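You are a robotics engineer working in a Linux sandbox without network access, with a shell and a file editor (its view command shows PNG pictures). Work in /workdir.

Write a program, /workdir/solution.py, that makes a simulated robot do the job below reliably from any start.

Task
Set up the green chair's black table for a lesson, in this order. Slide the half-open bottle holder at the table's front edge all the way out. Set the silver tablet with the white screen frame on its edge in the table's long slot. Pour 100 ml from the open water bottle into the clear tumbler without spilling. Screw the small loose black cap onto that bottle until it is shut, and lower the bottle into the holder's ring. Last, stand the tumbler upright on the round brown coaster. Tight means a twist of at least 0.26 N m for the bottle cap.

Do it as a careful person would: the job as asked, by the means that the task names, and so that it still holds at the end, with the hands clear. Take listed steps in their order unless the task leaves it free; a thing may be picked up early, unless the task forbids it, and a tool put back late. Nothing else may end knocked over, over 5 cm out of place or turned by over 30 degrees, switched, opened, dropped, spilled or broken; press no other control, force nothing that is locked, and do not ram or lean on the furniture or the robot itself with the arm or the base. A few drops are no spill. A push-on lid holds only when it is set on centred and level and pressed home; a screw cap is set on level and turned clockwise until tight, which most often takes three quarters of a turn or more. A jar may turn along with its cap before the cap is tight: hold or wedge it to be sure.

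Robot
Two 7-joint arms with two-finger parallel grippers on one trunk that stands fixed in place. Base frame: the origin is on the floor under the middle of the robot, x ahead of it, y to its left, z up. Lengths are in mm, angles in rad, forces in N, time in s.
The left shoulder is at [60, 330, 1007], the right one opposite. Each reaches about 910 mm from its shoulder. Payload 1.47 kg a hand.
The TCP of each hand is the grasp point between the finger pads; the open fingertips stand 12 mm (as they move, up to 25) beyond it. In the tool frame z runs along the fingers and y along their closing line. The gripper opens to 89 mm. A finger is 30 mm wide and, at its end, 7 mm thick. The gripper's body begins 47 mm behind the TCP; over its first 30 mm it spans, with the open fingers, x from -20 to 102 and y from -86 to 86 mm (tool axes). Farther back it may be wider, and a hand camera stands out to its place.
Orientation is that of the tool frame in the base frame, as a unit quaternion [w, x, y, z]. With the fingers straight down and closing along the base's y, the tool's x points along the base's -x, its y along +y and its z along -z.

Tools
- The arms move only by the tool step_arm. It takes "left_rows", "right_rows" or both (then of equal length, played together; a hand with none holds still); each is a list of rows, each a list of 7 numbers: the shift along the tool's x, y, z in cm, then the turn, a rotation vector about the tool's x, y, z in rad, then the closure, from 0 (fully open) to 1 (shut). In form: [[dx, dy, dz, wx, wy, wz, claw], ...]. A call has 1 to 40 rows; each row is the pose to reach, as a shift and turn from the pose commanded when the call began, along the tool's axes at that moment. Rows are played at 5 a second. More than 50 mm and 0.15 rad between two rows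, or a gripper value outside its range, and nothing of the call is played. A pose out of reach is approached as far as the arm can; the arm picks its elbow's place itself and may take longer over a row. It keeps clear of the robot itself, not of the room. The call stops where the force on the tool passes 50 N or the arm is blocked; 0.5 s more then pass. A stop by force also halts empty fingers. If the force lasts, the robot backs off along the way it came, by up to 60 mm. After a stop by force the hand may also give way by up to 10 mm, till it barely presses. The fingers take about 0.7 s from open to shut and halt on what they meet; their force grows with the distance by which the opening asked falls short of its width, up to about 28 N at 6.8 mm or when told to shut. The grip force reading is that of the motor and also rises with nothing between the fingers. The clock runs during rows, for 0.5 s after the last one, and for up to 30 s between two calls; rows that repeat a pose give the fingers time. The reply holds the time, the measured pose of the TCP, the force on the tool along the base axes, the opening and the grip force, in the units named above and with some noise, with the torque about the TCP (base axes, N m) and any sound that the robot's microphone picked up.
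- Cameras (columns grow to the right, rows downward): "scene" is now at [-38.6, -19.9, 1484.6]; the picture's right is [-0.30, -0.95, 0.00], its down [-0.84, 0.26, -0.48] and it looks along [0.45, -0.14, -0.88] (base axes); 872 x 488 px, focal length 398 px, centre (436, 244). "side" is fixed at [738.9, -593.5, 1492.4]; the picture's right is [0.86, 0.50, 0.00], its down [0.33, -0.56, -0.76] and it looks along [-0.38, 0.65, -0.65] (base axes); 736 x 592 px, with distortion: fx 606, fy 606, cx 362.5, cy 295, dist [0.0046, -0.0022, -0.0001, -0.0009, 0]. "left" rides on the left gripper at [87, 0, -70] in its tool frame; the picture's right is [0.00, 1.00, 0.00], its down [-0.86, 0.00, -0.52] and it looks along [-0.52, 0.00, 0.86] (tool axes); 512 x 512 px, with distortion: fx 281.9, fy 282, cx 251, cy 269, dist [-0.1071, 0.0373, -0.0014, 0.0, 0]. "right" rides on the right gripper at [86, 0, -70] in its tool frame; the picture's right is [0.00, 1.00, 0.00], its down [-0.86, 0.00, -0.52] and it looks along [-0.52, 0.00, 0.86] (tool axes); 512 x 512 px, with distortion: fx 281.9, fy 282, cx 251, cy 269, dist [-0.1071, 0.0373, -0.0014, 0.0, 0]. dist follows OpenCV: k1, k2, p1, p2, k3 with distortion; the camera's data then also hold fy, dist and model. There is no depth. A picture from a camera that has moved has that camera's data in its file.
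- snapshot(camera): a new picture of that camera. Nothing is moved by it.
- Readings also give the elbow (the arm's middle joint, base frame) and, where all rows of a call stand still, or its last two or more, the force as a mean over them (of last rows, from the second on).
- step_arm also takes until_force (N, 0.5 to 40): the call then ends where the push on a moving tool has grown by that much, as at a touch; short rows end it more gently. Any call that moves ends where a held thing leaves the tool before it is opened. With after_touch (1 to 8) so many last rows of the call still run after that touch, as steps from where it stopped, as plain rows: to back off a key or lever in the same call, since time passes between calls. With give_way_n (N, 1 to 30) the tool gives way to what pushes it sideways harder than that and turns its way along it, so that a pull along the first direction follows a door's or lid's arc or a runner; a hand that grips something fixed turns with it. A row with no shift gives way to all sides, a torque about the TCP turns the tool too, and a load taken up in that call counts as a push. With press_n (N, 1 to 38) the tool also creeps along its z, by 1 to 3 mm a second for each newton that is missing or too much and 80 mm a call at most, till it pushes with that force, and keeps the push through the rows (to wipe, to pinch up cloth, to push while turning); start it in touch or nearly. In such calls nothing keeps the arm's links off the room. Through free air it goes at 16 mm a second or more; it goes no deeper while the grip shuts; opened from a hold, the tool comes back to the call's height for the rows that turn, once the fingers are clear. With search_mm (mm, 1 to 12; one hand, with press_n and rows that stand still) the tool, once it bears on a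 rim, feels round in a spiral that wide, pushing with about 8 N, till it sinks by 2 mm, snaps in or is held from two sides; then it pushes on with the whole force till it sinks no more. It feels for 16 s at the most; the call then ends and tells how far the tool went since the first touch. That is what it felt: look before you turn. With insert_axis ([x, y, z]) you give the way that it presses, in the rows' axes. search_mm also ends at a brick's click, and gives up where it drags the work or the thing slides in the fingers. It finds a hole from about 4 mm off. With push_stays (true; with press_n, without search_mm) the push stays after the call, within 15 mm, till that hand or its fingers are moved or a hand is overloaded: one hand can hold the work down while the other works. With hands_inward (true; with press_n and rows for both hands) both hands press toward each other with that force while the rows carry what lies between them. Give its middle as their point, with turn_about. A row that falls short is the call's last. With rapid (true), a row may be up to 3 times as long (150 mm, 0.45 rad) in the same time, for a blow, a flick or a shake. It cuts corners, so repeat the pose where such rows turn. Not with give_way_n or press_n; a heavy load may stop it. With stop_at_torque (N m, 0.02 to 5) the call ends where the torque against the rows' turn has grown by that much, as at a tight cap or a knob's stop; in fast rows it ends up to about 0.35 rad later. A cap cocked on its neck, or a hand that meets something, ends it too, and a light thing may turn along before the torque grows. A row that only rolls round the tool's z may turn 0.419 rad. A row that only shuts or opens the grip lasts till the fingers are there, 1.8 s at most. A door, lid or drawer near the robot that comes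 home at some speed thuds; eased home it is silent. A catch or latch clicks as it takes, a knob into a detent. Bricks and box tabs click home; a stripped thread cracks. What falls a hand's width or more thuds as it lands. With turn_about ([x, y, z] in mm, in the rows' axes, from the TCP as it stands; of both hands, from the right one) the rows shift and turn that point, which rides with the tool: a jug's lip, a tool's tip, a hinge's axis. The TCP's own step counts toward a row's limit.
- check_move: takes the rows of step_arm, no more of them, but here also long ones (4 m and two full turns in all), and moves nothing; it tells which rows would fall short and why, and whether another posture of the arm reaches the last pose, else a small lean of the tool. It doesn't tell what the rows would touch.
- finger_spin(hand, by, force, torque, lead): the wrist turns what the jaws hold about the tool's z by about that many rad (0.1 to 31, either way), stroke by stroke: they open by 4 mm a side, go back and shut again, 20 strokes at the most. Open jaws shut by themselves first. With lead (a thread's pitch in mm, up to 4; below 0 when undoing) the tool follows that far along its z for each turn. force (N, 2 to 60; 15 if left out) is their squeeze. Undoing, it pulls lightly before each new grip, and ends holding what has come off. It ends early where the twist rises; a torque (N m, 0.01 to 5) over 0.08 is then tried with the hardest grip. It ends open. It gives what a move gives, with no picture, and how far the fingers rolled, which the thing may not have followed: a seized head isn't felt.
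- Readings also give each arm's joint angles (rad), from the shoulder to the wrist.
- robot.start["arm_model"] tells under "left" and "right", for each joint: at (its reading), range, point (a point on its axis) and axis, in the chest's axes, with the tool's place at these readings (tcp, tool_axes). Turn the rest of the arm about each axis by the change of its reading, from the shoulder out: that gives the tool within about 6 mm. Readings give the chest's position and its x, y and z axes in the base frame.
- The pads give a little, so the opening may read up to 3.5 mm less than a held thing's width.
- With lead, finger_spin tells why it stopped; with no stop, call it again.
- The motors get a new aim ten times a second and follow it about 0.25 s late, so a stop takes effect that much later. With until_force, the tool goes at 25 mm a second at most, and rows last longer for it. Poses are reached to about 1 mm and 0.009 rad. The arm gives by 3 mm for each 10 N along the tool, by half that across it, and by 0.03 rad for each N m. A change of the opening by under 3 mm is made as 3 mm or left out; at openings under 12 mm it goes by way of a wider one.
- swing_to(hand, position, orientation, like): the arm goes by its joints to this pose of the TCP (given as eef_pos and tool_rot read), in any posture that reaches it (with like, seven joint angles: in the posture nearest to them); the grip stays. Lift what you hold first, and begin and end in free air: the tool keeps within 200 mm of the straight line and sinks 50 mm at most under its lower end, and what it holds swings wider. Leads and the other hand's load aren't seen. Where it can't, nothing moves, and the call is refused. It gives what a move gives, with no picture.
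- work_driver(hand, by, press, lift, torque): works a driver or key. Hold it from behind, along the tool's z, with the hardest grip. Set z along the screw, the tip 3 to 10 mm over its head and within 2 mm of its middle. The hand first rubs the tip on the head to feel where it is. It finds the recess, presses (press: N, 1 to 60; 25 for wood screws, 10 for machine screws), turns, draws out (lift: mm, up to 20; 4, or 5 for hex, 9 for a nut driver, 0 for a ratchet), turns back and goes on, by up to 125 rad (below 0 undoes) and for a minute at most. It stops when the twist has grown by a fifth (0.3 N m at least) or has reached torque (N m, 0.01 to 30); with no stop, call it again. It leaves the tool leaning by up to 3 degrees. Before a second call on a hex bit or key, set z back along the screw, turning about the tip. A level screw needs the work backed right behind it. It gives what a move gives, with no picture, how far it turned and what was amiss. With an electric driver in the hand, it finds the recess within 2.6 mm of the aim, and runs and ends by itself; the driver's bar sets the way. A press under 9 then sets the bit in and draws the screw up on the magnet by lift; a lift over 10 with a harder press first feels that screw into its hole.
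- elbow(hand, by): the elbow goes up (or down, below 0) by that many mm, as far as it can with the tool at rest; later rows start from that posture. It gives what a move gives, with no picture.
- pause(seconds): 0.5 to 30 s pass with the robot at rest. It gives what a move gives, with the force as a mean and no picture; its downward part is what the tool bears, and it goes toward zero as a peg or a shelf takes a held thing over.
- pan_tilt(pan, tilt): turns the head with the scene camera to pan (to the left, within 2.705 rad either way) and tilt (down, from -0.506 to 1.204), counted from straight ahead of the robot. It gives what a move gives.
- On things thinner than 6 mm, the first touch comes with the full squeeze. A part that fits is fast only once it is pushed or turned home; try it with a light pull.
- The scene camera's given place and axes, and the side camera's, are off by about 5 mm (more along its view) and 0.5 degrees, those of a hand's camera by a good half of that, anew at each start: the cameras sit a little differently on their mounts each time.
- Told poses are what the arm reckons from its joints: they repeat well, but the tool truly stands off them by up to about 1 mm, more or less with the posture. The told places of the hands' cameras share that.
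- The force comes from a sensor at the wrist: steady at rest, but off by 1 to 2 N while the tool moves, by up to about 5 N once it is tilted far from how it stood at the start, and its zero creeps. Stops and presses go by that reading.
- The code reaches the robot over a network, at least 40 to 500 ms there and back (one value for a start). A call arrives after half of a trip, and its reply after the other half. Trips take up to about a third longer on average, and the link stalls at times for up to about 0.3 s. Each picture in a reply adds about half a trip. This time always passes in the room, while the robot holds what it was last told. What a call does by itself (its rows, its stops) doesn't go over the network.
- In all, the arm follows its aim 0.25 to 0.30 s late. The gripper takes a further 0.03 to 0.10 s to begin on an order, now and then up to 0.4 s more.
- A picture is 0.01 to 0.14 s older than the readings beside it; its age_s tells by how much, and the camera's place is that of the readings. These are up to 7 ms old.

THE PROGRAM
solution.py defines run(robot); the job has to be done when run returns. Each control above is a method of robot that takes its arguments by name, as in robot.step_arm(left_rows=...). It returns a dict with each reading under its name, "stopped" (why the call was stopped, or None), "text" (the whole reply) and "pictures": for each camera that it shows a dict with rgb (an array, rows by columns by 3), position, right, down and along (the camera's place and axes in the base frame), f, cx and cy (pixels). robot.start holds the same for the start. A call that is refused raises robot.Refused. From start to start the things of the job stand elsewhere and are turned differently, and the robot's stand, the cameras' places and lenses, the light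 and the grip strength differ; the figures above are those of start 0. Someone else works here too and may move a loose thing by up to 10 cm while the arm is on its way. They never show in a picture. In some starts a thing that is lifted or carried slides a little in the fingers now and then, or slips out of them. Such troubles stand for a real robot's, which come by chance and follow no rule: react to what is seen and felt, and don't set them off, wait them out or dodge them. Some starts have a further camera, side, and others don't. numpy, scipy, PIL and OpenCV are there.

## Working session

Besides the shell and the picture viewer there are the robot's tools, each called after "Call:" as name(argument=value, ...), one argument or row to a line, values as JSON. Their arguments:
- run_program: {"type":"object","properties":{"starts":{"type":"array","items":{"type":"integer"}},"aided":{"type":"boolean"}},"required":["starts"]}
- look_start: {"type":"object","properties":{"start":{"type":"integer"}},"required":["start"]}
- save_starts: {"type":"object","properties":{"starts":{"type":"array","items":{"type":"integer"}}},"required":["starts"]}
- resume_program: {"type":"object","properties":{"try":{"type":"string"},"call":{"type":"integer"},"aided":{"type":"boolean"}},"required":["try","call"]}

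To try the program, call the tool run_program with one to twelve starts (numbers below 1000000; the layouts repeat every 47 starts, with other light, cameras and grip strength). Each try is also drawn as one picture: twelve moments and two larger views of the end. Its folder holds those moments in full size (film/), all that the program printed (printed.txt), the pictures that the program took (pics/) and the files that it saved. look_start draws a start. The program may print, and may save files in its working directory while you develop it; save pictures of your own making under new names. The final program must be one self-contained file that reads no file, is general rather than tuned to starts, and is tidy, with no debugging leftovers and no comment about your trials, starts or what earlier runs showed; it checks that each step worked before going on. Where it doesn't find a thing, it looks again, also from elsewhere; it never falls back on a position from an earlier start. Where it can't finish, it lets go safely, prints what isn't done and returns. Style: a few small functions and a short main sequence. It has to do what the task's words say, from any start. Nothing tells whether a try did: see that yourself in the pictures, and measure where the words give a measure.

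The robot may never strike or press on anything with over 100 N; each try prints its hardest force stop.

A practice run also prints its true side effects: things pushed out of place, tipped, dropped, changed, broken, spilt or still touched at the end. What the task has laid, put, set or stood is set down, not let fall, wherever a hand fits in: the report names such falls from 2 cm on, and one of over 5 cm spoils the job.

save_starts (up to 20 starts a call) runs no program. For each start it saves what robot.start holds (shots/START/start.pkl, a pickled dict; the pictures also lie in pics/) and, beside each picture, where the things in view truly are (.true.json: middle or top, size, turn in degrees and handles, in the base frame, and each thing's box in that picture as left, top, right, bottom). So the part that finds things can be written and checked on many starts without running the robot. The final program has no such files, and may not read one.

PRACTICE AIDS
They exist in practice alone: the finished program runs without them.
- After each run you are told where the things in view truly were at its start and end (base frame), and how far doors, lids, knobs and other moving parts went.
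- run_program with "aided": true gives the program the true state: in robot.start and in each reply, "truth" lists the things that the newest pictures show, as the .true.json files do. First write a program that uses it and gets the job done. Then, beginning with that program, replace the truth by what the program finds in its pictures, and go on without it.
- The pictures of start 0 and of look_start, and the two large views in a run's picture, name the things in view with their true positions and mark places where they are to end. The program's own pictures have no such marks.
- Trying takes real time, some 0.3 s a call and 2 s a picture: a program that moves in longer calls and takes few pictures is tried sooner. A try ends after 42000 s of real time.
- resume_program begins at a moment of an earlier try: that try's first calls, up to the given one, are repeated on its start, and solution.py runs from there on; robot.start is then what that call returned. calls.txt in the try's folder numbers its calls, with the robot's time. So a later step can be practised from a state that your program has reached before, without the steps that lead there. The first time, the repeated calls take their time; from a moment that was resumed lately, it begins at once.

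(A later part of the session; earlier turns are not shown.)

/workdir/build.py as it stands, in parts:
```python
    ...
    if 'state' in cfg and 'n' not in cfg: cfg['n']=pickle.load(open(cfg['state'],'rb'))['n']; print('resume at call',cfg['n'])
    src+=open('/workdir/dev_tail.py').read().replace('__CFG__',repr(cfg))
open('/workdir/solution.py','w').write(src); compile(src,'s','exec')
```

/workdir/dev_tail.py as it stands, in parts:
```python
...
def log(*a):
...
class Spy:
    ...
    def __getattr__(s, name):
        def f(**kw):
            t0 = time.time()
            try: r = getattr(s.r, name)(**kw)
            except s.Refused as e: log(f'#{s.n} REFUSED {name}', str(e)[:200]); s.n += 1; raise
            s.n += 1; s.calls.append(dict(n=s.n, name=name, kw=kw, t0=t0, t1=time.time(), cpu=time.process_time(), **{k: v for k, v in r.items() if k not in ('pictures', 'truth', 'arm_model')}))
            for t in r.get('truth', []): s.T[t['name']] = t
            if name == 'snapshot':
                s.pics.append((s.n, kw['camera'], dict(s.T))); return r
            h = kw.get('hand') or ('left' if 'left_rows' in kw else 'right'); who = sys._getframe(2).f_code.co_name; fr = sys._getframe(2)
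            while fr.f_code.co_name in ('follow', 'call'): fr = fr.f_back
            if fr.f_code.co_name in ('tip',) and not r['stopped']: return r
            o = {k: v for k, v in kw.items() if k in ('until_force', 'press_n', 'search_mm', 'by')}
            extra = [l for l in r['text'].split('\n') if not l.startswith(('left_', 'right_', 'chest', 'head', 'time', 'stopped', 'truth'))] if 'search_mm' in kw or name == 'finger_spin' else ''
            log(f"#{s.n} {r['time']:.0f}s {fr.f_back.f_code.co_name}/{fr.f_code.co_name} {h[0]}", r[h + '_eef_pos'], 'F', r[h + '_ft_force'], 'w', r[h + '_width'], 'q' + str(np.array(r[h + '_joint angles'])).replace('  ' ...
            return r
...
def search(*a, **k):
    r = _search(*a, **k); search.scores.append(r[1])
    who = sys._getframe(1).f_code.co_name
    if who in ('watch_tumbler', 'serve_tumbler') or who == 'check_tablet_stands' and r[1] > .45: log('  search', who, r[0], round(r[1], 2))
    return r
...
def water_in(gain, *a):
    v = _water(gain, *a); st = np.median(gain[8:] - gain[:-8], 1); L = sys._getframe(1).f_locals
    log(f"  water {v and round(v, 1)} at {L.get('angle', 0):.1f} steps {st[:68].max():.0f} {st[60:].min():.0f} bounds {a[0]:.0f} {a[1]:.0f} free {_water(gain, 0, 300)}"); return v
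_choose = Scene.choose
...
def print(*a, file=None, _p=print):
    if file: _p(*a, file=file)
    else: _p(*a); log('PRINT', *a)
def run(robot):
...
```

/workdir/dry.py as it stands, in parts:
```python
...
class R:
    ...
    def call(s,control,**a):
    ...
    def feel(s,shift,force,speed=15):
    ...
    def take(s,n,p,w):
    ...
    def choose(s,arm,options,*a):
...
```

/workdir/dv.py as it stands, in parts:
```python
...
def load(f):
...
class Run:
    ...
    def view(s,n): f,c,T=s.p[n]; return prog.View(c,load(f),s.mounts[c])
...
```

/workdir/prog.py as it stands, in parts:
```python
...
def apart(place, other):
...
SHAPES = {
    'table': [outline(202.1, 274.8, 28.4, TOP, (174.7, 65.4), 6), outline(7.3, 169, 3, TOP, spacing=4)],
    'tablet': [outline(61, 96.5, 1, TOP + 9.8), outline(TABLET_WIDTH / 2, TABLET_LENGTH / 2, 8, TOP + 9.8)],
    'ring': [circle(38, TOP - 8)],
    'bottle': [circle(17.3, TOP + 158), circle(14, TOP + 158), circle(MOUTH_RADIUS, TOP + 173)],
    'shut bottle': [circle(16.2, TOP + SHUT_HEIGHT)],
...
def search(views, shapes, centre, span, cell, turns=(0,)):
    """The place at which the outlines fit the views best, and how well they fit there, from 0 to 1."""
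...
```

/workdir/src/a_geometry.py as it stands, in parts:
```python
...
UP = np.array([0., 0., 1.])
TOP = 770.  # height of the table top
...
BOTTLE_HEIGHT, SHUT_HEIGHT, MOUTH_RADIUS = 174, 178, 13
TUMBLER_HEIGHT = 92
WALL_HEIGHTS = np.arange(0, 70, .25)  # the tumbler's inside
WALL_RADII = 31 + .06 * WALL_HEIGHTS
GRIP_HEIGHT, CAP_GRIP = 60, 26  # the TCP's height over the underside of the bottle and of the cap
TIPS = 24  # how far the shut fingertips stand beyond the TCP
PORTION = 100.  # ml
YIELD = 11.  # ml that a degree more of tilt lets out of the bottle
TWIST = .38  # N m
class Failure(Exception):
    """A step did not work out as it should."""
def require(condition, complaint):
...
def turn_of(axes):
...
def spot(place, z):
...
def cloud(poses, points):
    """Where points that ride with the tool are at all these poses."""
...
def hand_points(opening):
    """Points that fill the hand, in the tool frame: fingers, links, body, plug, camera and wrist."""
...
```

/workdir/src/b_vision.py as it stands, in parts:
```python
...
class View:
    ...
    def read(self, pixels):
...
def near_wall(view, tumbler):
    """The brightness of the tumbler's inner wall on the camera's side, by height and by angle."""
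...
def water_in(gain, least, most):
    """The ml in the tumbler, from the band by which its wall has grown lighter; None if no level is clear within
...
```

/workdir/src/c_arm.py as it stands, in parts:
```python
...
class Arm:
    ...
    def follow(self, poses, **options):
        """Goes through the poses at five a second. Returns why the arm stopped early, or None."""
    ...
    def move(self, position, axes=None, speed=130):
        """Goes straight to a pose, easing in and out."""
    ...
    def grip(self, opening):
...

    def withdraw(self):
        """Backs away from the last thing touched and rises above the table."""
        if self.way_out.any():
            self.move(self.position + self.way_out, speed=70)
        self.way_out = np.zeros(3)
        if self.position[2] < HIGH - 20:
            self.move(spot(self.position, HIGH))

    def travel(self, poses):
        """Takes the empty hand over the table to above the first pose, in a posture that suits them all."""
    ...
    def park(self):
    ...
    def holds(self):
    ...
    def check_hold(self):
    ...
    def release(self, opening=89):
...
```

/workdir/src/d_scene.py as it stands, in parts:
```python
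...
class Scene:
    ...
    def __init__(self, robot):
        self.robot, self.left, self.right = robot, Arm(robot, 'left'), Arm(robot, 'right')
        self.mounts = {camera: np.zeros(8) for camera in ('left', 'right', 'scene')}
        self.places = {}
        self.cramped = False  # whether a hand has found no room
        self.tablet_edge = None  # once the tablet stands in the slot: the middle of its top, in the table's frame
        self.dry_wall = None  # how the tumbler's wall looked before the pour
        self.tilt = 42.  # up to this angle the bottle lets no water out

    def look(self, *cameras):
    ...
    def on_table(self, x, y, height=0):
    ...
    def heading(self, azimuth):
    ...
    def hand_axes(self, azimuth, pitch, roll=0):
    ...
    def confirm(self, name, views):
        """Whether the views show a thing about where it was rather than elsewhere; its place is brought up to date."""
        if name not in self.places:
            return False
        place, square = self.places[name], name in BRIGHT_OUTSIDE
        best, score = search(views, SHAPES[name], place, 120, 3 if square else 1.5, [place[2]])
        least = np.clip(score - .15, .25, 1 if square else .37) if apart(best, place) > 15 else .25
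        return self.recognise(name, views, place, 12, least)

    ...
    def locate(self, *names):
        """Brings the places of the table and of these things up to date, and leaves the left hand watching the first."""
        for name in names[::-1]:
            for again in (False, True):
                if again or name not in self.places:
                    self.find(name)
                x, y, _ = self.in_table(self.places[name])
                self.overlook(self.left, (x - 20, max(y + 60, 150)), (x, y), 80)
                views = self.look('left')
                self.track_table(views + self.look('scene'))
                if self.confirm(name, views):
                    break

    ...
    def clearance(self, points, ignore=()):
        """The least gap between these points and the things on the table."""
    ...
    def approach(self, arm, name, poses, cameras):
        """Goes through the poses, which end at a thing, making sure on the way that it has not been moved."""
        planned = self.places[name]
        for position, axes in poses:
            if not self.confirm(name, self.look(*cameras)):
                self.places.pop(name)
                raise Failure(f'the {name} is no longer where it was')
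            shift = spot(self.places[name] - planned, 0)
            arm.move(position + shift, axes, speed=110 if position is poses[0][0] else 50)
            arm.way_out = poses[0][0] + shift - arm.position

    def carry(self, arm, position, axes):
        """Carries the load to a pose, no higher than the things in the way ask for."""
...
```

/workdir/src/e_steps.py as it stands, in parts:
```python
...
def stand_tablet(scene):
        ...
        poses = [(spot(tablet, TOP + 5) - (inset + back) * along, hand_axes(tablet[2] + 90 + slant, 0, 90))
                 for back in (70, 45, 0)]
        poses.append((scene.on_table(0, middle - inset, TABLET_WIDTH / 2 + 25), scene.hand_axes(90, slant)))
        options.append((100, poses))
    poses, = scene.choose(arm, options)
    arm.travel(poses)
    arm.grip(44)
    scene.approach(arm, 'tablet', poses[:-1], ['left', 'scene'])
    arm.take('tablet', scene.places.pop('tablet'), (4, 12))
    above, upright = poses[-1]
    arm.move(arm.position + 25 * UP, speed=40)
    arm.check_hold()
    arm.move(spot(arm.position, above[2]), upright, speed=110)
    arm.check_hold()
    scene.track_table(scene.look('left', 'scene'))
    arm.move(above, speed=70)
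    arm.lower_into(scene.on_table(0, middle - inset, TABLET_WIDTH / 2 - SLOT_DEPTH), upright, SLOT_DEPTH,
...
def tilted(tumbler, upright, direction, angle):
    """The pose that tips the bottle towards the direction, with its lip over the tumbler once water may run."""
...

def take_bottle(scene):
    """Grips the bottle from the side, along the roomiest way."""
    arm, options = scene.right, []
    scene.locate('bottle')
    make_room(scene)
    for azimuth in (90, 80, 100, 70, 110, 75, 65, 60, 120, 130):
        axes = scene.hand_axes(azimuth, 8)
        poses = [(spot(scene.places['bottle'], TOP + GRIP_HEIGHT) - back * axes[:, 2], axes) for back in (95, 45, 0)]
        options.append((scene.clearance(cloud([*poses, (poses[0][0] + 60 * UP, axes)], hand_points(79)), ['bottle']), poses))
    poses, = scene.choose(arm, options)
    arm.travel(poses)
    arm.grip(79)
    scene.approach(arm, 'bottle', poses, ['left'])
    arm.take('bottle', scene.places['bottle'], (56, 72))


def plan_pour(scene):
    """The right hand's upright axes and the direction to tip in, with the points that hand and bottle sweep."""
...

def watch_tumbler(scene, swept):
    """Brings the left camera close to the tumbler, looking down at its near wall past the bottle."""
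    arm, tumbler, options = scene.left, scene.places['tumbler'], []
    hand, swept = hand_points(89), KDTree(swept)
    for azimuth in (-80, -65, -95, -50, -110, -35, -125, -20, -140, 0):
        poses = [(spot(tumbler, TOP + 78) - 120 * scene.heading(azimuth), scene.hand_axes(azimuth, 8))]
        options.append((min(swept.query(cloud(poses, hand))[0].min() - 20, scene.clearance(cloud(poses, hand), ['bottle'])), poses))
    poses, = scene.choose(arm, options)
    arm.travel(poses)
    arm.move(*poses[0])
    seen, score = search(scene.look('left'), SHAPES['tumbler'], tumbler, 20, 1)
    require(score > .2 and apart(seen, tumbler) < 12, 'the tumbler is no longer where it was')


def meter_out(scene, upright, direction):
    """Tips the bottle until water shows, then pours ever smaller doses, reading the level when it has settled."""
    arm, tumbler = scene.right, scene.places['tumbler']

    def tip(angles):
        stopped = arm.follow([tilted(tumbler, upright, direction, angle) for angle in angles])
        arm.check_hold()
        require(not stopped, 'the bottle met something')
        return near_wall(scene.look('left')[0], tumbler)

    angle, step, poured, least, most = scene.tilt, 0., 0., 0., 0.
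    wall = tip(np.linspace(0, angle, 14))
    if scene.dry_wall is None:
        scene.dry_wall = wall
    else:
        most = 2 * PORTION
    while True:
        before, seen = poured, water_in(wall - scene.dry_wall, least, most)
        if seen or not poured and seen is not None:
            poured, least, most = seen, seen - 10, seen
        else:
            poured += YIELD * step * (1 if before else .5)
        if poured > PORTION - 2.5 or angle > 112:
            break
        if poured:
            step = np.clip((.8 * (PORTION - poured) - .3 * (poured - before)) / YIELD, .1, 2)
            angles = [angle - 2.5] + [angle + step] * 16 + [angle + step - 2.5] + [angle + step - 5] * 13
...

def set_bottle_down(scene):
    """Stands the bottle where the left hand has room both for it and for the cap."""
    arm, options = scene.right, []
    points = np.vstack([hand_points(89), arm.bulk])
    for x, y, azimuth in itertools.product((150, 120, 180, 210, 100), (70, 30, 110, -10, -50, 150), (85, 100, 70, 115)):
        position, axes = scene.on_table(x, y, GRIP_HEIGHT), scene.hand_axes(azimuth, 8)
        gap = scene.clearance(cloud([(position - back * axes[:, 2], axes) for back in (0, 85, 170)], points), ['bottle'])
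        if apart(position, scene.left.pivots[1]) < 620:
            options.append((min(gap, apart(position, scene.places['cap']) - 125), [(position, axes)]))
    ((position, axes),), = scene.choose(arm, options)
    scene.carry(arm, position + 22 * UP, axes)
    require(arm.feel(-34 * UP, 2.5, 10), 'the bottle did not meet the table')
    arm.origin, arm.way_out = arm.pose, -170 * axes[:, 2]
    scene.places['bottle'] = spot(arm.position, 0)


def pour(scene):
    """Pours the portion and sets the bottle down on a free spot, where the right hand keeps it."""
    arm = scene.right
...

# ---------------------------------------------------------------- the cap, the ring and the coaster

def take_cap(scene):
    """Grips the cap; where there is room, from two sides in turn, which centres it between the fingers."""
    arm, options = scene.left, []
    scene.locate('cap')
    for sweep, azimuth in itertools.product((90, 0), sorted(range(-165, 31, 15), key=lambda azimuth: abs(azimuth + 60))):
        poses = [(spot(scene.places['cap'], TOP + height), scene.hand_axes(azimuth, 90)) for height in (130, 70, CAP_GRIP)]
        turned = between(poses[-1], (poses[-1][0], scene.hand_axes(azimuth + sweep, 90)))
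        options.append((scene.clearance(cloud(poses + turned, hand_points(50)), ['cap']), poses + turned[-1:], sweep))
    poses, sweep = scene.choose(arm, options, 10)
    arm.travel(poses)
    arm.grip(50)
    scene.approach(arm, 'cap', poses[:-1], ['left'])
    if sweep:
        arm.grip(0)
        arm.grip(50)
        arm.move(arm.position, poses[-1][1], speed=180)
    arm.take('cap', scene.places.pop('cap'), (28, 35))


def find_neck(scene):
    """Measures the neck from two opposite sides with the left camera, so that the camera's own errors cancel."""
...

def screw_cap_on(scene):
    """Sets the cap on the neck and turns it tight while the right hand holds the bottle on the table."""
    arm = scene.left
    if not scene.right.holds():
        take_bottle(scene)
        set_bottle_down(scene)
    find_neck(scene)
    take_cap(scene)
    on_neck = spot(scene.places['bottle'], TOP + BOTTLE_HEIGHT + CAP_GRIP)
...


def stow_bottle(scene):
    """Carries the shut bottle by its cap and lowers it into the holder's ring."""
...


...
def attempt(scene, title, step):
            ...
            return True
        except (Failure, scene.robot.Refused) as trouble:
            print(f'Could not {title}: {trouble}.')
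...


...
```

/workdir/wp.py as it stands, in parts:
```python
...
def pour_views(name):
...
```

View /workdir/v/a.png

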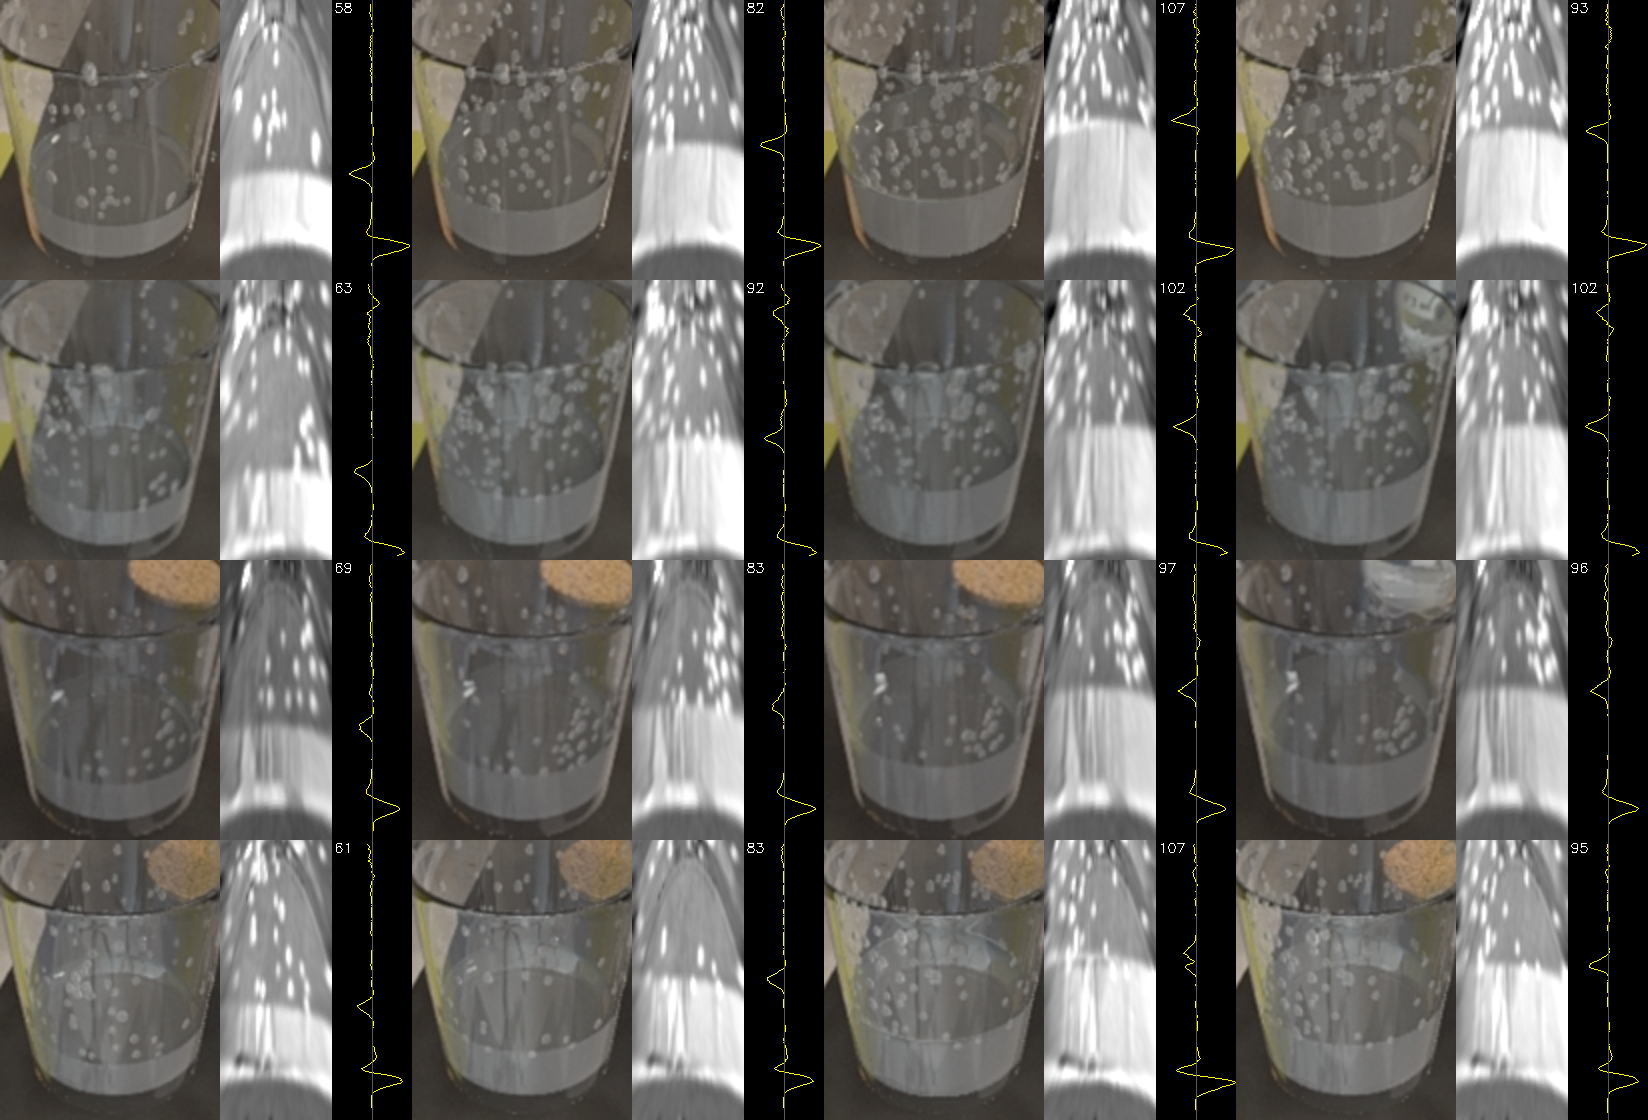

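```bash
cd /workdir && nproc && cat dv.py && cat > jumps.py <<'E'
# jumps.py RUN.. : true moves of things between snapshots
import sys,pickle,numpy as np
for name in sys.argv[1:]:
    P=pickle.load(open(f'runs/{name}/pics.pkl','rb'))['pics']; last={}; out=[]
    for n,cam,T in P:
        for k,t in T.items():
            c=t.get('centre',t.get('top'))
            if c is None or 'chair' in k: continue
            c=np.array(c,float)
            if k in last and np.linalg.norm(c-last[k])>12: out.append(f"{n}:{k.split()[-1]}{np.round(c-last[k]).astype(int).tolist()}".replace(' ',''))
            last[k]=c
    print(name,' '.join(out)[:900])
E
python jumps.py 030_start0 030_start20 032_start55 032_start60 032_start63 032_start71
cat > t5.py <<'E'
from wp import *
for name in sys.argv[1:]:
    R,t,ns=pour_views(name)
    r=[search([R.view(n)],SHAPES['tumbler'],t,20,1) for n in ns]
    print(name,' '.join(f'{apart(s,t):.0f}/{c:.2f}' for s,c in r))
E
python t5.py 030_start0 030_start20 032_start55 032_start60 032_start63 032_start71; grep -h "check_tablet_stands\|search serve" runs/03[02]*/log.txt | awk '{print $2,$NF}' | tr '\n' ' '
```

```text
2
# dev helper: R=Run('027_start0'); R.view(call) -> prog.View ; R.truth(call); R.file(call)
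import pickle,glob,json,cv2,numpy as np,sys
import prog
np.set_printoptions(suppress=True,linewidth=200,precision=1)
def load(f):
    j=json.load(open(f[:-4]+'.json')); 
    from lib0 import load_pic
    return load_pic(f)
class Run:
    def __init__(s,name):
        s.d=glob.glob(f'/workdir/runs/{name}*')[0]; p=pickle.load(open(s.d+'/pics.pkl','rb')); s.mounts=p['mounts']
        fs=[f for f in sorted(glob.glob(s.d+'/pics/*.png')) if not f.split('/')[-1].startswith('000')]
        fs=fs[len(fs)-len(p['pics']):]
        s.p={n:(f,c,T) for (n,c,T),f in zip(p['pics'],fs)}
    def file(s,n): return s.p[n][0]
    def truth(s,n): return s.p[n][2]
    def view(s,n): f,c,T=s.p[n]; return prog.View(c,load(f),s.mounts[c])
if __name__=='__main__':   # python dv.py RUN cols cell gamma call...
    import subprocess; R=Run(sys.argv[1]); subprocess.run(['python','/workdir/sheet.py',*sys.argv[2:5],*[R.file(int(n)) for n in sys.argv[5:]]])
030_start0 62:tablet[4,-80,0] 83:tablet[3,-1,88] 92:tablet[-140,121,-37] 111:bottle[1,2,29] 117:bottle[102,-7,5] 119:bottle[3,17,-7] 155:bottle[1,-1,15] 161:bottle[-129,-53,-34] 205:bottle[-231,173,24] 205:cap[-239,13,186] 214:bottle[2,2,-83] 214:cap[2,2,-83] 230:tumbler[49,-225,22] 237:tumbler[-3,-3,-16]
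030_start20 62:tablet[3,-21,0] 62:coaster[3,-12,0] 82:tablet[-1,-21,0] 82:coaster[-1,-14,0] 104:tablet[4,-1,88] 113:tablet[-137,84,-38] 144:bottle[0,2,30] 150:bottle[134,-87,4] 152:bottle[2,17,-8] 190:bottle[-1,-2,18] 196:bottle[-176,-32,-34] 242:bottle[-203,296,22] 242:cap[-237,14,184] 251:bottle[0,0,-82] 251:cap[0,1,-82] 278:tumbler[-75,-182,23] 285:tumbler[0,-1,-17]
032_start55 62:tablet[3,-79,0] 83:tablet[1,0,88] 92:tablet[-138,121,-37] 121:tumbler[245,20,0] 140:bottle[1,1,30] 147:bottle[21,68,4] 149:bottle[18,6,-7] 185:bottle[-1,0,16] 191:bottle[-100,-119,-34] 235:bottle[-200,173,23] 235:cap[-238,13,185] 244:bottle[2,1,-83] 244:cap[3,1,-82] 260:tumbler[-40,-329,23] 267:tumbler[-3,-1,-17]
032_start60 62:tablet[3,-80,0] 84:tablet[4,-1,88] 93:tablet[-139,120,-37] 128:tumbler[40,149,0] 144:bottle[0,1,30] 151:bottle[107,3,4] 153:bottle[8,16,-9] 189:bottle[1,-1,17] 195:bottle[-126,-62,-33] 237:cap[-8,-159,163]
032_start63 62:tablet[0,-44,0] 62:coaster[3,-27,0] 84:tablet[1,0,83] 93:tablet[-133,83,-32] 93:button[-202,37,114] 112:bottle[1,2,29] 120:bottle[80,-101,4] 122:bottle[3,18,-6] 158:bottle[1,-2,16] 164:bottle[-103,30,-33] 208:bottle[-234,216,22] 208:cap[-239,12,186] 217:bottle[2,2,-83] 217:cap[2,3,-83] 233:tumbler[-18,-202,24] 240:tumbler[-1,0,-18]
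032_start71 62:tablet[5,-79,0] 84:tablet[1,0,90] 93:tablet[-141,120,-39] 112:bottle[0,2,30] 119:bottle[30,1,4] 121:bottle[18,1,-7] 157:bottle[-1,0,14] 163:bottle[-105,-85,-33] 207:bottle[-182,175,23] 207:cap[-239,13,186] 216:bottle[1,0,-83] 216:cap[1,-1,-83] 232:tumbler[-35,-176,23] 239:tumbler[3,-1,-17]
030_start0 3/0.63 2/0.63 2/0.63 2/0.64 3/0.62 3/0.64 3/0.64 3/0.65 3/0.65 3/0.64 3/0.64 3/0.66 3/0.66 3/0.64 3/0.64 3/0.60 3/0.59 3/0.55 3/0.51
030_start20 3/0.60 3/0.62 3/0.65 3/0.66 3/0.65 3/0.64 3/0.63 3/0.63 3/0.62 3/0.63 3/0.63 3/0.61 3/0.54 3/0.48 3/0.51 3/0.49 3/0.48 4/0.29 3/0.23 4/0.30
032_start55 3/0.57 3/0.57 3/0.57 3/0.58 3/0.58 3/0.59 3/0.58 3/0.58 3/0.57 3/0.57 3/0.57 3/0.57 3/0.54 3/0.46 3/0.40 3/0.44 4/0.44 4/0.35 5/0.36
032_start60 9/0.50 9/0.52 9/0.52 9/0.52 9/0.50 9/0.53 9/0.52 9/0.51 9/0.53 9/0.53 9/0.51 9/0.52 8/0.49 9/0.44 9/0.40 10/0.39 10/0.36 11/0.32 8/0.33
032_start63 3/0.56 3/0.54 3/0.53 3/0.57 3/0.58 3/0.57 3/0.57 3/0.58 3/0.57 3/0.57 3/0.55 3/0.56 2/0.52 3/0.51 2/0.49 3/0.50 3/0.52 4/0.52 3/0.40
032_start71 4/0.64 4/0.68 4/0.70 4/0.69 4/0.71 4/0.71 4/0.71 4/0.70 4/0.70 4/0.68 4/0.67 4/0.67 3/0.60 3/0.47 3/0.51 3/0.47 3/0.46 4/0.43 4/0.51
check_tablet_stands 0.71 check_tablet_stands 0.8 check_tablet_stands 0.7 serve_tumbler 0.68 check_tablet_stands 0.62 check_tablet_stands 0.7 check_tablet_stands 0.67 serve_tumbler 0.37 check_tablet_stands 0.59 check_tablet_stands 0.66 check_tablet_stands 0.68 serve_tumbler 0.45 check_tablet_stands 0.51 check_tablet_stands 0.64 check_tablet_stands 0.7 check_tablet_stands 0.68 serve_tumbler 0.46 check_tablet_stands 0.75 check_tablet_stands 0.77 check_tablet_stands 0.74 check_tablet_stands 0.46 check_tablet_stands 0.85 check_tablet_stands 0.87 check_tablet_stands 0.66 serve_tumbler 0.53 check_tablet_stands 0.8 check_tablet_stands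 0.82 check_tablet_stands 0.65 serve_tumbler 0.5 
```

```bash
cd /workdir && cp -r src src_bak_ctx4 && python - <<'E'
import re
def sub(f,a,b,n=1):
    s=open(f).read(); assert s.count(a)>=1,(f,a); assert n!=1 or s.count(a)==1,(f,a,s.count(a)); open(f,'w').write(s.replace(a,b))
A,B,C,D,Es=['src/'+x for x in ('a_geometry.py','b_vision.py','c_arm.py','d_scene.py','e_steps.py')]
sub(A,"np.arange(0, 70, .25)","np.arange(-10, 70, .25)")
sub(D,"""        self.dry_wall = None  # how the tumbler's wall looked before the pour
        self.tilt = 42.  # up to this angle the bottle lets no water out
""","""        self.dry_wall = None  # how the tumbler's wall looked before the pour
        self.poured, self.tilt = 0., 42.  # the ml in the tumbler; up to this angle the bottle lets no more out
""")
s=open(Es).read()
i=s.index("def watch_tumbler"); j=s.index("# ---------------------------------------------------------------- the cap")
s=s[:i]+'''def watch_tumbler(scene, swept):
    """Brings the left camera close to the tumbler, looking down at its near wall past the bottle."""
    arm, tumbler, options = scene.left, scene.places['tumbler'], []
    hand, swept = hand_points(89), KDTree(swept)
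    for azimuth in (-80, -65, -95, -50, -110, -35, -125, -20, -140, 0):
        poses = [(spot(tumbler, TOP + 78) - 120 * scene.heading(azimuth), scene.hand_axes(azimuth, 8))]
        options.append((min(swept.query(cloud(poses, hand))[0].min() - 20, scene.clearance(cloud(poses, hand), ['bottle'])), poses))
    poses, = scene.choose(arm, options)
    arm.travel(poses)
    arm.move(*poses[0])


def tumbler_wall(scene):
    """How the tumbler's wall looks now. Until water runs, this also makes sure that the tumbler is in its place."""
    views, tumbler = scene.look('left'), scene.places['tumbler']
    if not scene.poured:
        seen, score = search(views, SHAPES['tumbler'], tumbler, 24, 1)
        require(score > .25 and apart(seen, tumbler) < 16, 'the tumbler is no longer where it was')
    return near_wall(views[0], tumbler)


def settled_level(scene, least, most):
    """The ml in the tumbler, once two readings in a row agree, or None if no level is clear within the bounds."""
    last = None
    for _ in range(6):
        seen = water_in(tumbler_wall(scene) - scene.dry_wall, least, most)
        if seen and last and abs(seen - last) < 2.5 or not seen and last == seen:
            break
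        last = seen
        scene.robot.pause(seconds=1)
    return seen


def meter_out(scene, tip):
    """Tips the bottle until water shows, then pours ever smaller doses, reading the level after each."""
    angle, dose, least, most = scene.tilt, 0., scene.poured - 10, scene.poured + 50
    tip(np.linspace(0, angle, 14))
    if not scene.poured:
        scene.dry_wall = tumbler_wall(scene)
    while not scene.poured:
        require(angle < 112, 'no water comes')
        angle += np.interp(angle, [50, 75], [4, 2])
        tip([angle] * 3)
        if water_in(tumbler_wall(scene) - scene.dry_wall, 0, 0) is None:
            scene.poured = dose = YIELD
    while PORTION - scene.poured > max(2.5, .17 * dose):
        require(angle < 112, 'the bottle ran dry')
        step = np.clip((.8 * (PORTION - scene.poured) - .3 * dose) / YIELD, .1, 2)
        tip([angle - 2.5] + [angle + step] * 16 + [angle + step - 2.5] + [angle + step - 5] * 13)
        scene.tilt, angle, most = angle - 6, angle + step, max(most, scene.poured) + 1.6 * YIELD * step + 15
        seen = settled_level(scene, least, most)
        if seen:
            least, most = seen - 10, seen
        dose = seen - scene.poured if seen else YIELD * step
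        scene.poured += dose


def pour(scene):
    """Pours the portion, and ends with the bottle upright in the right hand."""
    arm = scene.right
    scene.locate('tumbler')
    lift_bottle(scene)
    scene.locate('tumbler')
    scene.left.park()
    upright, direction, swept = plan_pour(scene)
    scene.carry(arm, *tilted(scene.places['tumbler'], upright, direction, 0))
    watch_tumbler(scene, swept)

    def tip(angles):
        stopped = arm.follow([tilted(scene.places['tumbler'], upright, direction, angle) for angle in angles])
        arm.check_hold()
        require(not stopped, 'the bottle met something')

    try:
        meter_out(scene, tip)
    finally:
        tip(np.r_[np.arange(np.linalg.norm(turn_of(upright.T @ arm.axes)) - 4, 0, -5), 0])
    scene.left.withdraw()


'''+s[j:]
open(Es,'w').write(s)
sub(Es,'''def take_bottle(scene):
    """Grips the bottle from the side, along the roomiest way."""''','''def lift_bottle(scene):
    """Grips the bottle from the side, along the roomiest way, and lifts it off the table."""''')
sub(Es,"""    arm.take('bottle', scene.places['bottle'], (56, 72))
""","""    arm.take('bottle', scene.places['bottle'], (56, 72))
    arm.move(arm.position + 30 * UP, speed=30)
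    arm.check_hold()
""")
sub(Es,'''def take_cap(scene):''','''def set_bottle_down(scene):
    """Stands the bottle where the left hand has room both for it and for the cap, lets it settle and holds it again."""
    arm, options = scene.right, []
    points = np.vstack([hand_points(89), arm.bulk])
    for x, y, azimuth in itertools.product((150, 120, 180, 210, 100), (70, 30, 110, -10, -50, 150), (85, 100, 70, 115)):
        position, axes = scene.on_table(x, y, GRIP_HEIGHT), scene.hand_axes(azimuth, 8)
        gap = scene.clearance(cloud([(position - back * axes[:, 2], axes) for back in (0, 85, 170)], points), ['bottle'])
        if apart(position, scene.left.pivots[1]) < 620:
            options.append((min(gap, apart(position, scene.places['cap']) - 125), [(position, axes)]))
    ((position, axes),), = scene.choose(arm, options)
    scene.carry(arm, position + 26 * UP, axes)
    require(arm.feel(-38 * UP, 2.5, 10), 'the bottle did not meet the table')
    scene.places['bottle'], arm.way_out = spot(arm.position, 0), -170 * axes[:, 2]
    arm.release(76)
    arm.take('bottle', scene.places['bottle'], (56, 72))


def take_cap(scene):''')
sub(Es,"arm.take('cap', scene.places.pop('cap'), (28, 35))","arm.take('cap', scene.places['cap'], (28, 35))")
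s=open(Es).read()
i=s.index("def screw_cap_on"); j=s.index("def stow_bottle")
s=s[:i]+'''def seat_cap(scene):
    """Lowers the cap until it rests on the neck and feels it into place."""
    arm, on_neck = scene.left, spot(scene.places['bottle'], TOP + BOTTLE_HEIGHT + CAP_GRIP)
    arm.move(spot(arm.position, on_neck[2] + 24))
    arm.check_hold()
    arm.move(on_neck + 24 * UP, scene.hand_axes(0, 90))
    arm.check_hold()
    arm.move(on_neck + 9 * UP, speed=30)
    arm.feel(-24 * UP, 3, 8)
    arm.follow([arm.pose] * 3, press_n=6, search_mm=4)
    arm.check_hold()


def tighten_cap(scene):
    """Turns the cap until it resists. Returns whether it did, and then lies as low as a shut cap does."""
    arm = scene.left
    for _ in range(3):
        stopped = arm.spin(14, force=20, torque=TWIST, lead=3)
        if stopped:
            break
    arm.move(spot(arm.position, TOP + SHUT_HEIGHT + TIPS + 12), speed=60)
    arm.grip(0)
    low = arm.feel(-22 * UP, 3, 8) and arm.position[2] < TOP + SHUT_HEIGHT + TIPS + 2.5
    arm.move(arm.position + 10 * UP, speed=40)
    return low and 'torque asked' in (stopped or '')


def screw_cap_on(scene):
    """Screws the cap tight while the right hand holds the bottle on the table. A cap that jams is taken off again."""
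    arm = scene.left
    if not scene.right.holds():
        lift_bottle(scene)
    set_bottle_down(scene)
    find_neck(scene)
    take_cap(scene)
    seat_cap(scene)
    if not tighten_cap(scene):
        arm.grip(50)
        arm.move(spot(arm.position, TOP + BOTTLE_HEIGHT + CAP_GRIP - 10), speed=40)
        arm.spin(-14, force=30, lead=-3)
        arm.grip(0)
        arm.move(arm.position + 30 * UP, speed=30)
        raise Failure('the cap did not shut the bottle')
    arm.load = None
    del scene.places['cap']
    scene.places['shut bottle'] = scene.places.pop('bottle')


'''+s[j:]
open(Es,'w').write(s)
sub(Es,"    take_cap(scene)\n    seat_cap","    take_cap(scene)\n    arm.way_out = np.zeros(3)\n    seat_cap")
sub(C,"    def withdraw(self):",'''    def spin(self, angle, **options):
        """Turns what the fingers hold by so many radians. Returns why they stopped early, or None."""
        stopped = self.call('finger_spin', hand=self.name, by=angle, **options)['stopped']
        self.claw = float(np.clip(1 - self.width / 89, 0, 1))
        return stopped

    def withdraw(self):''')
sub(D,"""            if not self.confirm(name, self.look(*cameras)):
                self.places.pop(name)
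                raise Failure(f'the {name} is no longer where it was')
""","""            require(self.confirm(name, self.look(*cameras)), f'the {name} is no longer where it was')
""")
sub(D,"""        if name not in self.places:
            return False
""","")
sub(D,"if again or name not in self.places:","if again:")
sub(Es,"arm.take('tablet', scene.places.pop('tablet'), (4, 12))","arm.take('tablet', scene.places['tablet'], (4, 12))")
sub(Es,"except (Failure, scene.robot.Refused) as trouble:","except Exception as trouble:")
# dev tail
T='dev_tail.py'
sub(T,"if who in ('watch_tumbler', 'serve_tumbler')","if who in ('serve_tumbler',) or who == 'tumbler_wall' and r[1] < .45")
sub(T,"L = sys._getframe(1).f_locals","L = {**sys._getframe(2).f_locals, **sys._getframe(1).f_locals}")
sub(T,"steps {st[:68].max():.0f} {st[60:].min():.0f}","steps {st[:108].max():.0f}@{WALL_HEIGHTS[4 + st[:108].argmax()]:.0f} {st[100:].min():.0f} #{L['scene'].robot.n}")
sub(T,"    log(f\"  water","    if v != 0 or a[1]: log(f\"  water")
sub(T,"else: _p(*a); log('PRINT', *a)","""else:
        _p(*a); log('PRINT', *a); e = sys.exc_info()[1]
        if e is not None and not isinstance(e, Failure): log(traceback.format_exc())""")
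sub(T,"            for t in r.get('truth', []): s.T[t['name']] = t\n","""            for t in r.get('truth', []):
                o = s.T.get(t['name']); s.T[t['name']] = t; c = lambda t: np.array(t.get('centre', t.get('top')), float)
                if o and 'chair' not in t['name'] and 'button' not in t['name'] and np.linalg.norm(c(t) - c(o)) > 8: log(f"  TRUE #{s.n} {t['name']} moved", c(t) - c(o), 'to', c(t))
""")
sub(T,"if fr.f_code.co_name in ('tip',) and not r['stopped']: return r","if fr.f_code.co_name in ('tip', 'settled_level') and not r['stopped']: return r")
E
python build.py dev && sed -n 1,60p dry.py
```

```text
# kinematic dry run of the planners over all known layouts
import sys,re,subprocess,pickle,traceback,numpy as np,prog
from prog import *
from multiprocessing import Pool
np.set_printoptions(suppress=True,precision=1)
start=pickle.load(open('shots/0/start.pkl','rb'))
def layouts():
    L=[]
    for l in subprocess.run(['python','dump.py'],capture_output=True,text=True).stdout.split('\n'):
        if not l: continue
        g=lambda k:[float(x) for x in re.findall(r'-?\d+\.?\d*',l.split(k+' [')[1].split(']')[0])]
        L.append(dict(n=l.split()[0],slot=g('slot')[:2],bottle=g('bot'),tumbler=g('tum'),coaster=g('coa'),cap=[155,235],tablet=[137,-85]))
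    return L
class R:
    class Refused(Exception): pass
    start=start
def one(L):
    notes=[]; cur=['']
    def call(s,control,**a):
        if control=='swing_to':
            s.joints=np.array(a['like']); s.position=np.array(a['position']); s.axes=Rotation.from_quat(np.roll(a['orientation'],-1)).as_matrix()
        elif control=='step_arm':
            rows=a[s.name+'_rows']; p0,A0=s.position,s.axes
            for r in rows[3::4]+rows[-1:]:
                pose=(p0+A0@np.array(r[:3])*10,A0@cv2.Rodrigues(np.array(r[3:6]))[0]); j=s.inverse(pose,s.joints)
                if j is None:
                    f=sys._getframe(2); w=[]
                    while f.f_code.co_name!='one': w.append(f.f_code.co_name); f=f.f_back
                    notes.append('reach:'+s.name[0]+':'+('tablet' if w[-1]=='stand_tablet' and s.position[2]<900 and s.axes[2,0]>.9 else '/'.join(w[::-1])))
                else: s.joints=j
            s.position,s.axes=pose; s.width=89*(1-rows[-1][6])
        s.pose=s.position,s.axes; return dict(stopped='torque asked' if control=='finger_spin' else None)
    Arm.call=call
    def feel(s,shift,force,speed=15):
        s.follow([(s.position+shift*(1-min(10/np.linalg.norm(shift),.25)),s.axes)]); return force!=6 or speed!=25
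    Arm.feel=feel
    if not hasattr(Arm,'_take'): Arm._take=Arm.take; Scene._choose=Scene.choose
    def take(s,n,p,w):
        Arm._take(s,n,p,(-1,99)); s.width=s.held_width=np.mean(w); s.claw=1-s.width/89
        if n=='tumbler' and 'bottle' in sc.places: notes.append('MOVED')
        if n=='bottle' and 'MOVED' in notes: notes.append(str(sc.in_table(sc.places['tumbler'])[:2].round()))
    Arm.take=take
    def choose(s,arm,options,*a):
        r=Scene._choose(s,arm,options,*a); i=[k for k,o in enumerate(options) if o[1] is r[0]][0]; w=sys._getframe(1).f_code.co_name
        if options[i][0]<9 or i and w in ('plan_pour','watch_tumbler','take_tumbler','stand_tablet','take_cap'): notes.append(f'{w[:9]}#{i}:{options[i][0]:.0f}')
        return r
    Scene.choose=choose
    Scene.look=lambda s,*c:[None]; Scene.confirm=lambda s,*a:True; Scene.track_table=lambda s,v:None; Scene.recognise=lambda s,*a:True
    prog.ring_position=lambda s:-75; prog.search=lambda v,sh,c,*a:(c,.9); prog.near_wall=lambda *a:0
    prog.check_tablet_stands=lambda s,y:setattr(s,'tablet_edge',(0,y,124.6))
    w=iter([0]*13+[50,80,100]); prog.water_in=lambda *g:next(w)
    prog.require=lambda c,m: c or (_ for _ in ()).throw(Failure(m)) if 'posture' in m else None
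    sc=Scene(R()); sc.places['table']=np.array([*L['slot'],1.3])
    for k in ('bottle','tumbler','coaster','cap','tablet'): sc.places[k]=spot(sc.on_table(*L[k]),0)
    sc.left.park(); sc.right.park(); sc.tour()
    for t,step in STEPS[1:]:
        for k in range(3):
            try: step(sc); break
            except Failure as e: notes.append(f"{'FAIL' if k==2 else 'miss'} {step.__name__}/{traceback.extract_tb(e.__traceback__)[-2].name}"); sc.let_go()
        else: break
```

```bash
cd /workdir && sed -i 's/scene.poured - 10, scene.poured + 50/scene.poured - 10, scene.poured + 35/' src/e_steps.py && sed -i 's/w=iter(\[0\]\*13+\[50,80,100\])/w=iter([0]*12+[None,50,50,80,80,100,100])/; s/^    start=start$/    start=start\n    def pause(s,seconds): pass/' dry.py && python build.py dev && time OMP_NUM_THREADS=1 python dry.py 2>&1 | cut -c1-170 | awk 'NF>3' | head -50
```

```text
0 [315,-85] b[174,131] t[290,228] c[338,2] reach:r:tablet take_cap#9:16
1 [314,-135] b[165,150] t[335,72] c[325,-145] reach:r:tablet
2 [415,-135] b[180,137] t[290,180] c[289,-84] plan_pour#4:19 take_cap#10:26
3 [365,-85] b[185,152] t[306,290] c[319,-60] plan_pour#4:19 take_cap#3:11
4 [365,-135] b[190,157] t[324,116] c[301,-119] 
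5 [365,-135] b[169,113] t[280,107] c[248,-102] lift_bott#0:7
6 [414,-85] b[193,122] t[329,132] c[256,-98] plan_pour#2:14
7 [365,-85] b[180,127] t[267,251] c[276,-117] plan_pour#8:14 take_cap#23:20
8 [364,-135] b[195,125] t[71,210] c[275,-100] take_tumb#7:24 MOVED [305. 240.] plan_pour#4:19 take_cap#7:19
9 [415,-85] b[193,151] t[321,136] c[320,-157] plan_pour#2:14
10 [314,-85] b[166,129] t[326,88] c[260,-66] reach:r:tablet
11 [315,-135] b[172,128] t[324,287] c[282,-73] reach:r:tablet plan_pour#1:19
12 [365,-135] b[221,136] t[327,293] c[325,-24] plan_pour#4:19
13 [314,-85] b[166,134] t[274,80] c[317,-134] reach:r:tablet miss pour/choose take_tumb#2:25 MOVED [320. 220.]
14 [365,-85] b[164,90] t[280,253] c[279,50] plan_pour#8:14 take_cap#7:15
15 [364,-85] b[200,99] t[75,148] c[273,-157] take_tumb#77:23 MOVED [305. 210.] plan_pour#4:19 take_cap#9:16
16 [315,-35] b[170,101] t[267,104] c[245,-73] reach:r:tablet lift_bott#0:6
17 [364,-135] b[159,129] t[273,153] c[293,-59] take_cap#8:20
18 [364,-35] b[151,145] t[259,262] c[235,-15] plan_pour#8:14 take_cap#23:16
19 [364,-135] b[167,75] t[322,98] c[328,-107] 
20 [365,-35] b[162,71] t[313,87] c[235,-68] 
21 [415,-135] b[190,127] t[305,299] c[276,2] plan_pour#11:14 watch_tum#2:35 take_cap#3:17
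22 [365,-135] b[153,75] t[270,269] c[292,-130] take_cap#14:11
23 [415,-85] b[210,91] t[310,278] c[253,-33] plan_pour#11:14 take_cap#5:20
24 [465,-85] b[173,154] t[306,166] c[272,-14] plan_pour#13:10
25 [364,-85] b[160,124] t[279,78] c[284,-136] miss pour/choose take_tumb#4:32 MOVED [305. 200.] plan_pour#4:19 take_cap#9:16
26 [365,-35] b[212,157] t[270,284] c[321,-134] plan_pour#8:14 take_cap#5:14
27 [364,-85] b[151,139] t[339,93] c[272,-69] 
28 [315,-85] b[161,141] t[328,206] c[252,-65] reach:r:tablet
29 [365,-85] b[146,166] t[320,210] c[302,1] plan_pour#4:19
30 [365,-85] b[206,150] t[276,281] c[326,-42] plan_pour#8:14 take_cap#5:14
31 [365,-135] b[192,124] t[326,298] c[228,-40] plan_pour#4:19
32 [365,-135] b[150,117] t[290,179] c[298,-91] take_cap#10:27
33 [414,-85] b[174,78] t[293,153] c[326,-143] plan_pour#4:19 take_cap#8:25
34 [365,-85] b[169,133] t[297,215] c[309,-85] plan_pour#4:19 take_cap#9:16
35 [314,-85] b[149,117] t[265,123] c[296,-9] reach:r:tablet take_cap#6:22
36 [364,-85] b[159,125] t[294,33] c[320,-147] 
37 [365,-135] b[145,98] t[330,290] c[269,-86] plan_pour#4:19
38 [364,-135] b[146,124] t[330,127] c[285,-158] 
39 [414,-85] b[165,90] t[266,147] c[318,-1] take_cap#8:26
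real	1m38.783s
user	3m1.887s
sys	0m7.667s
```

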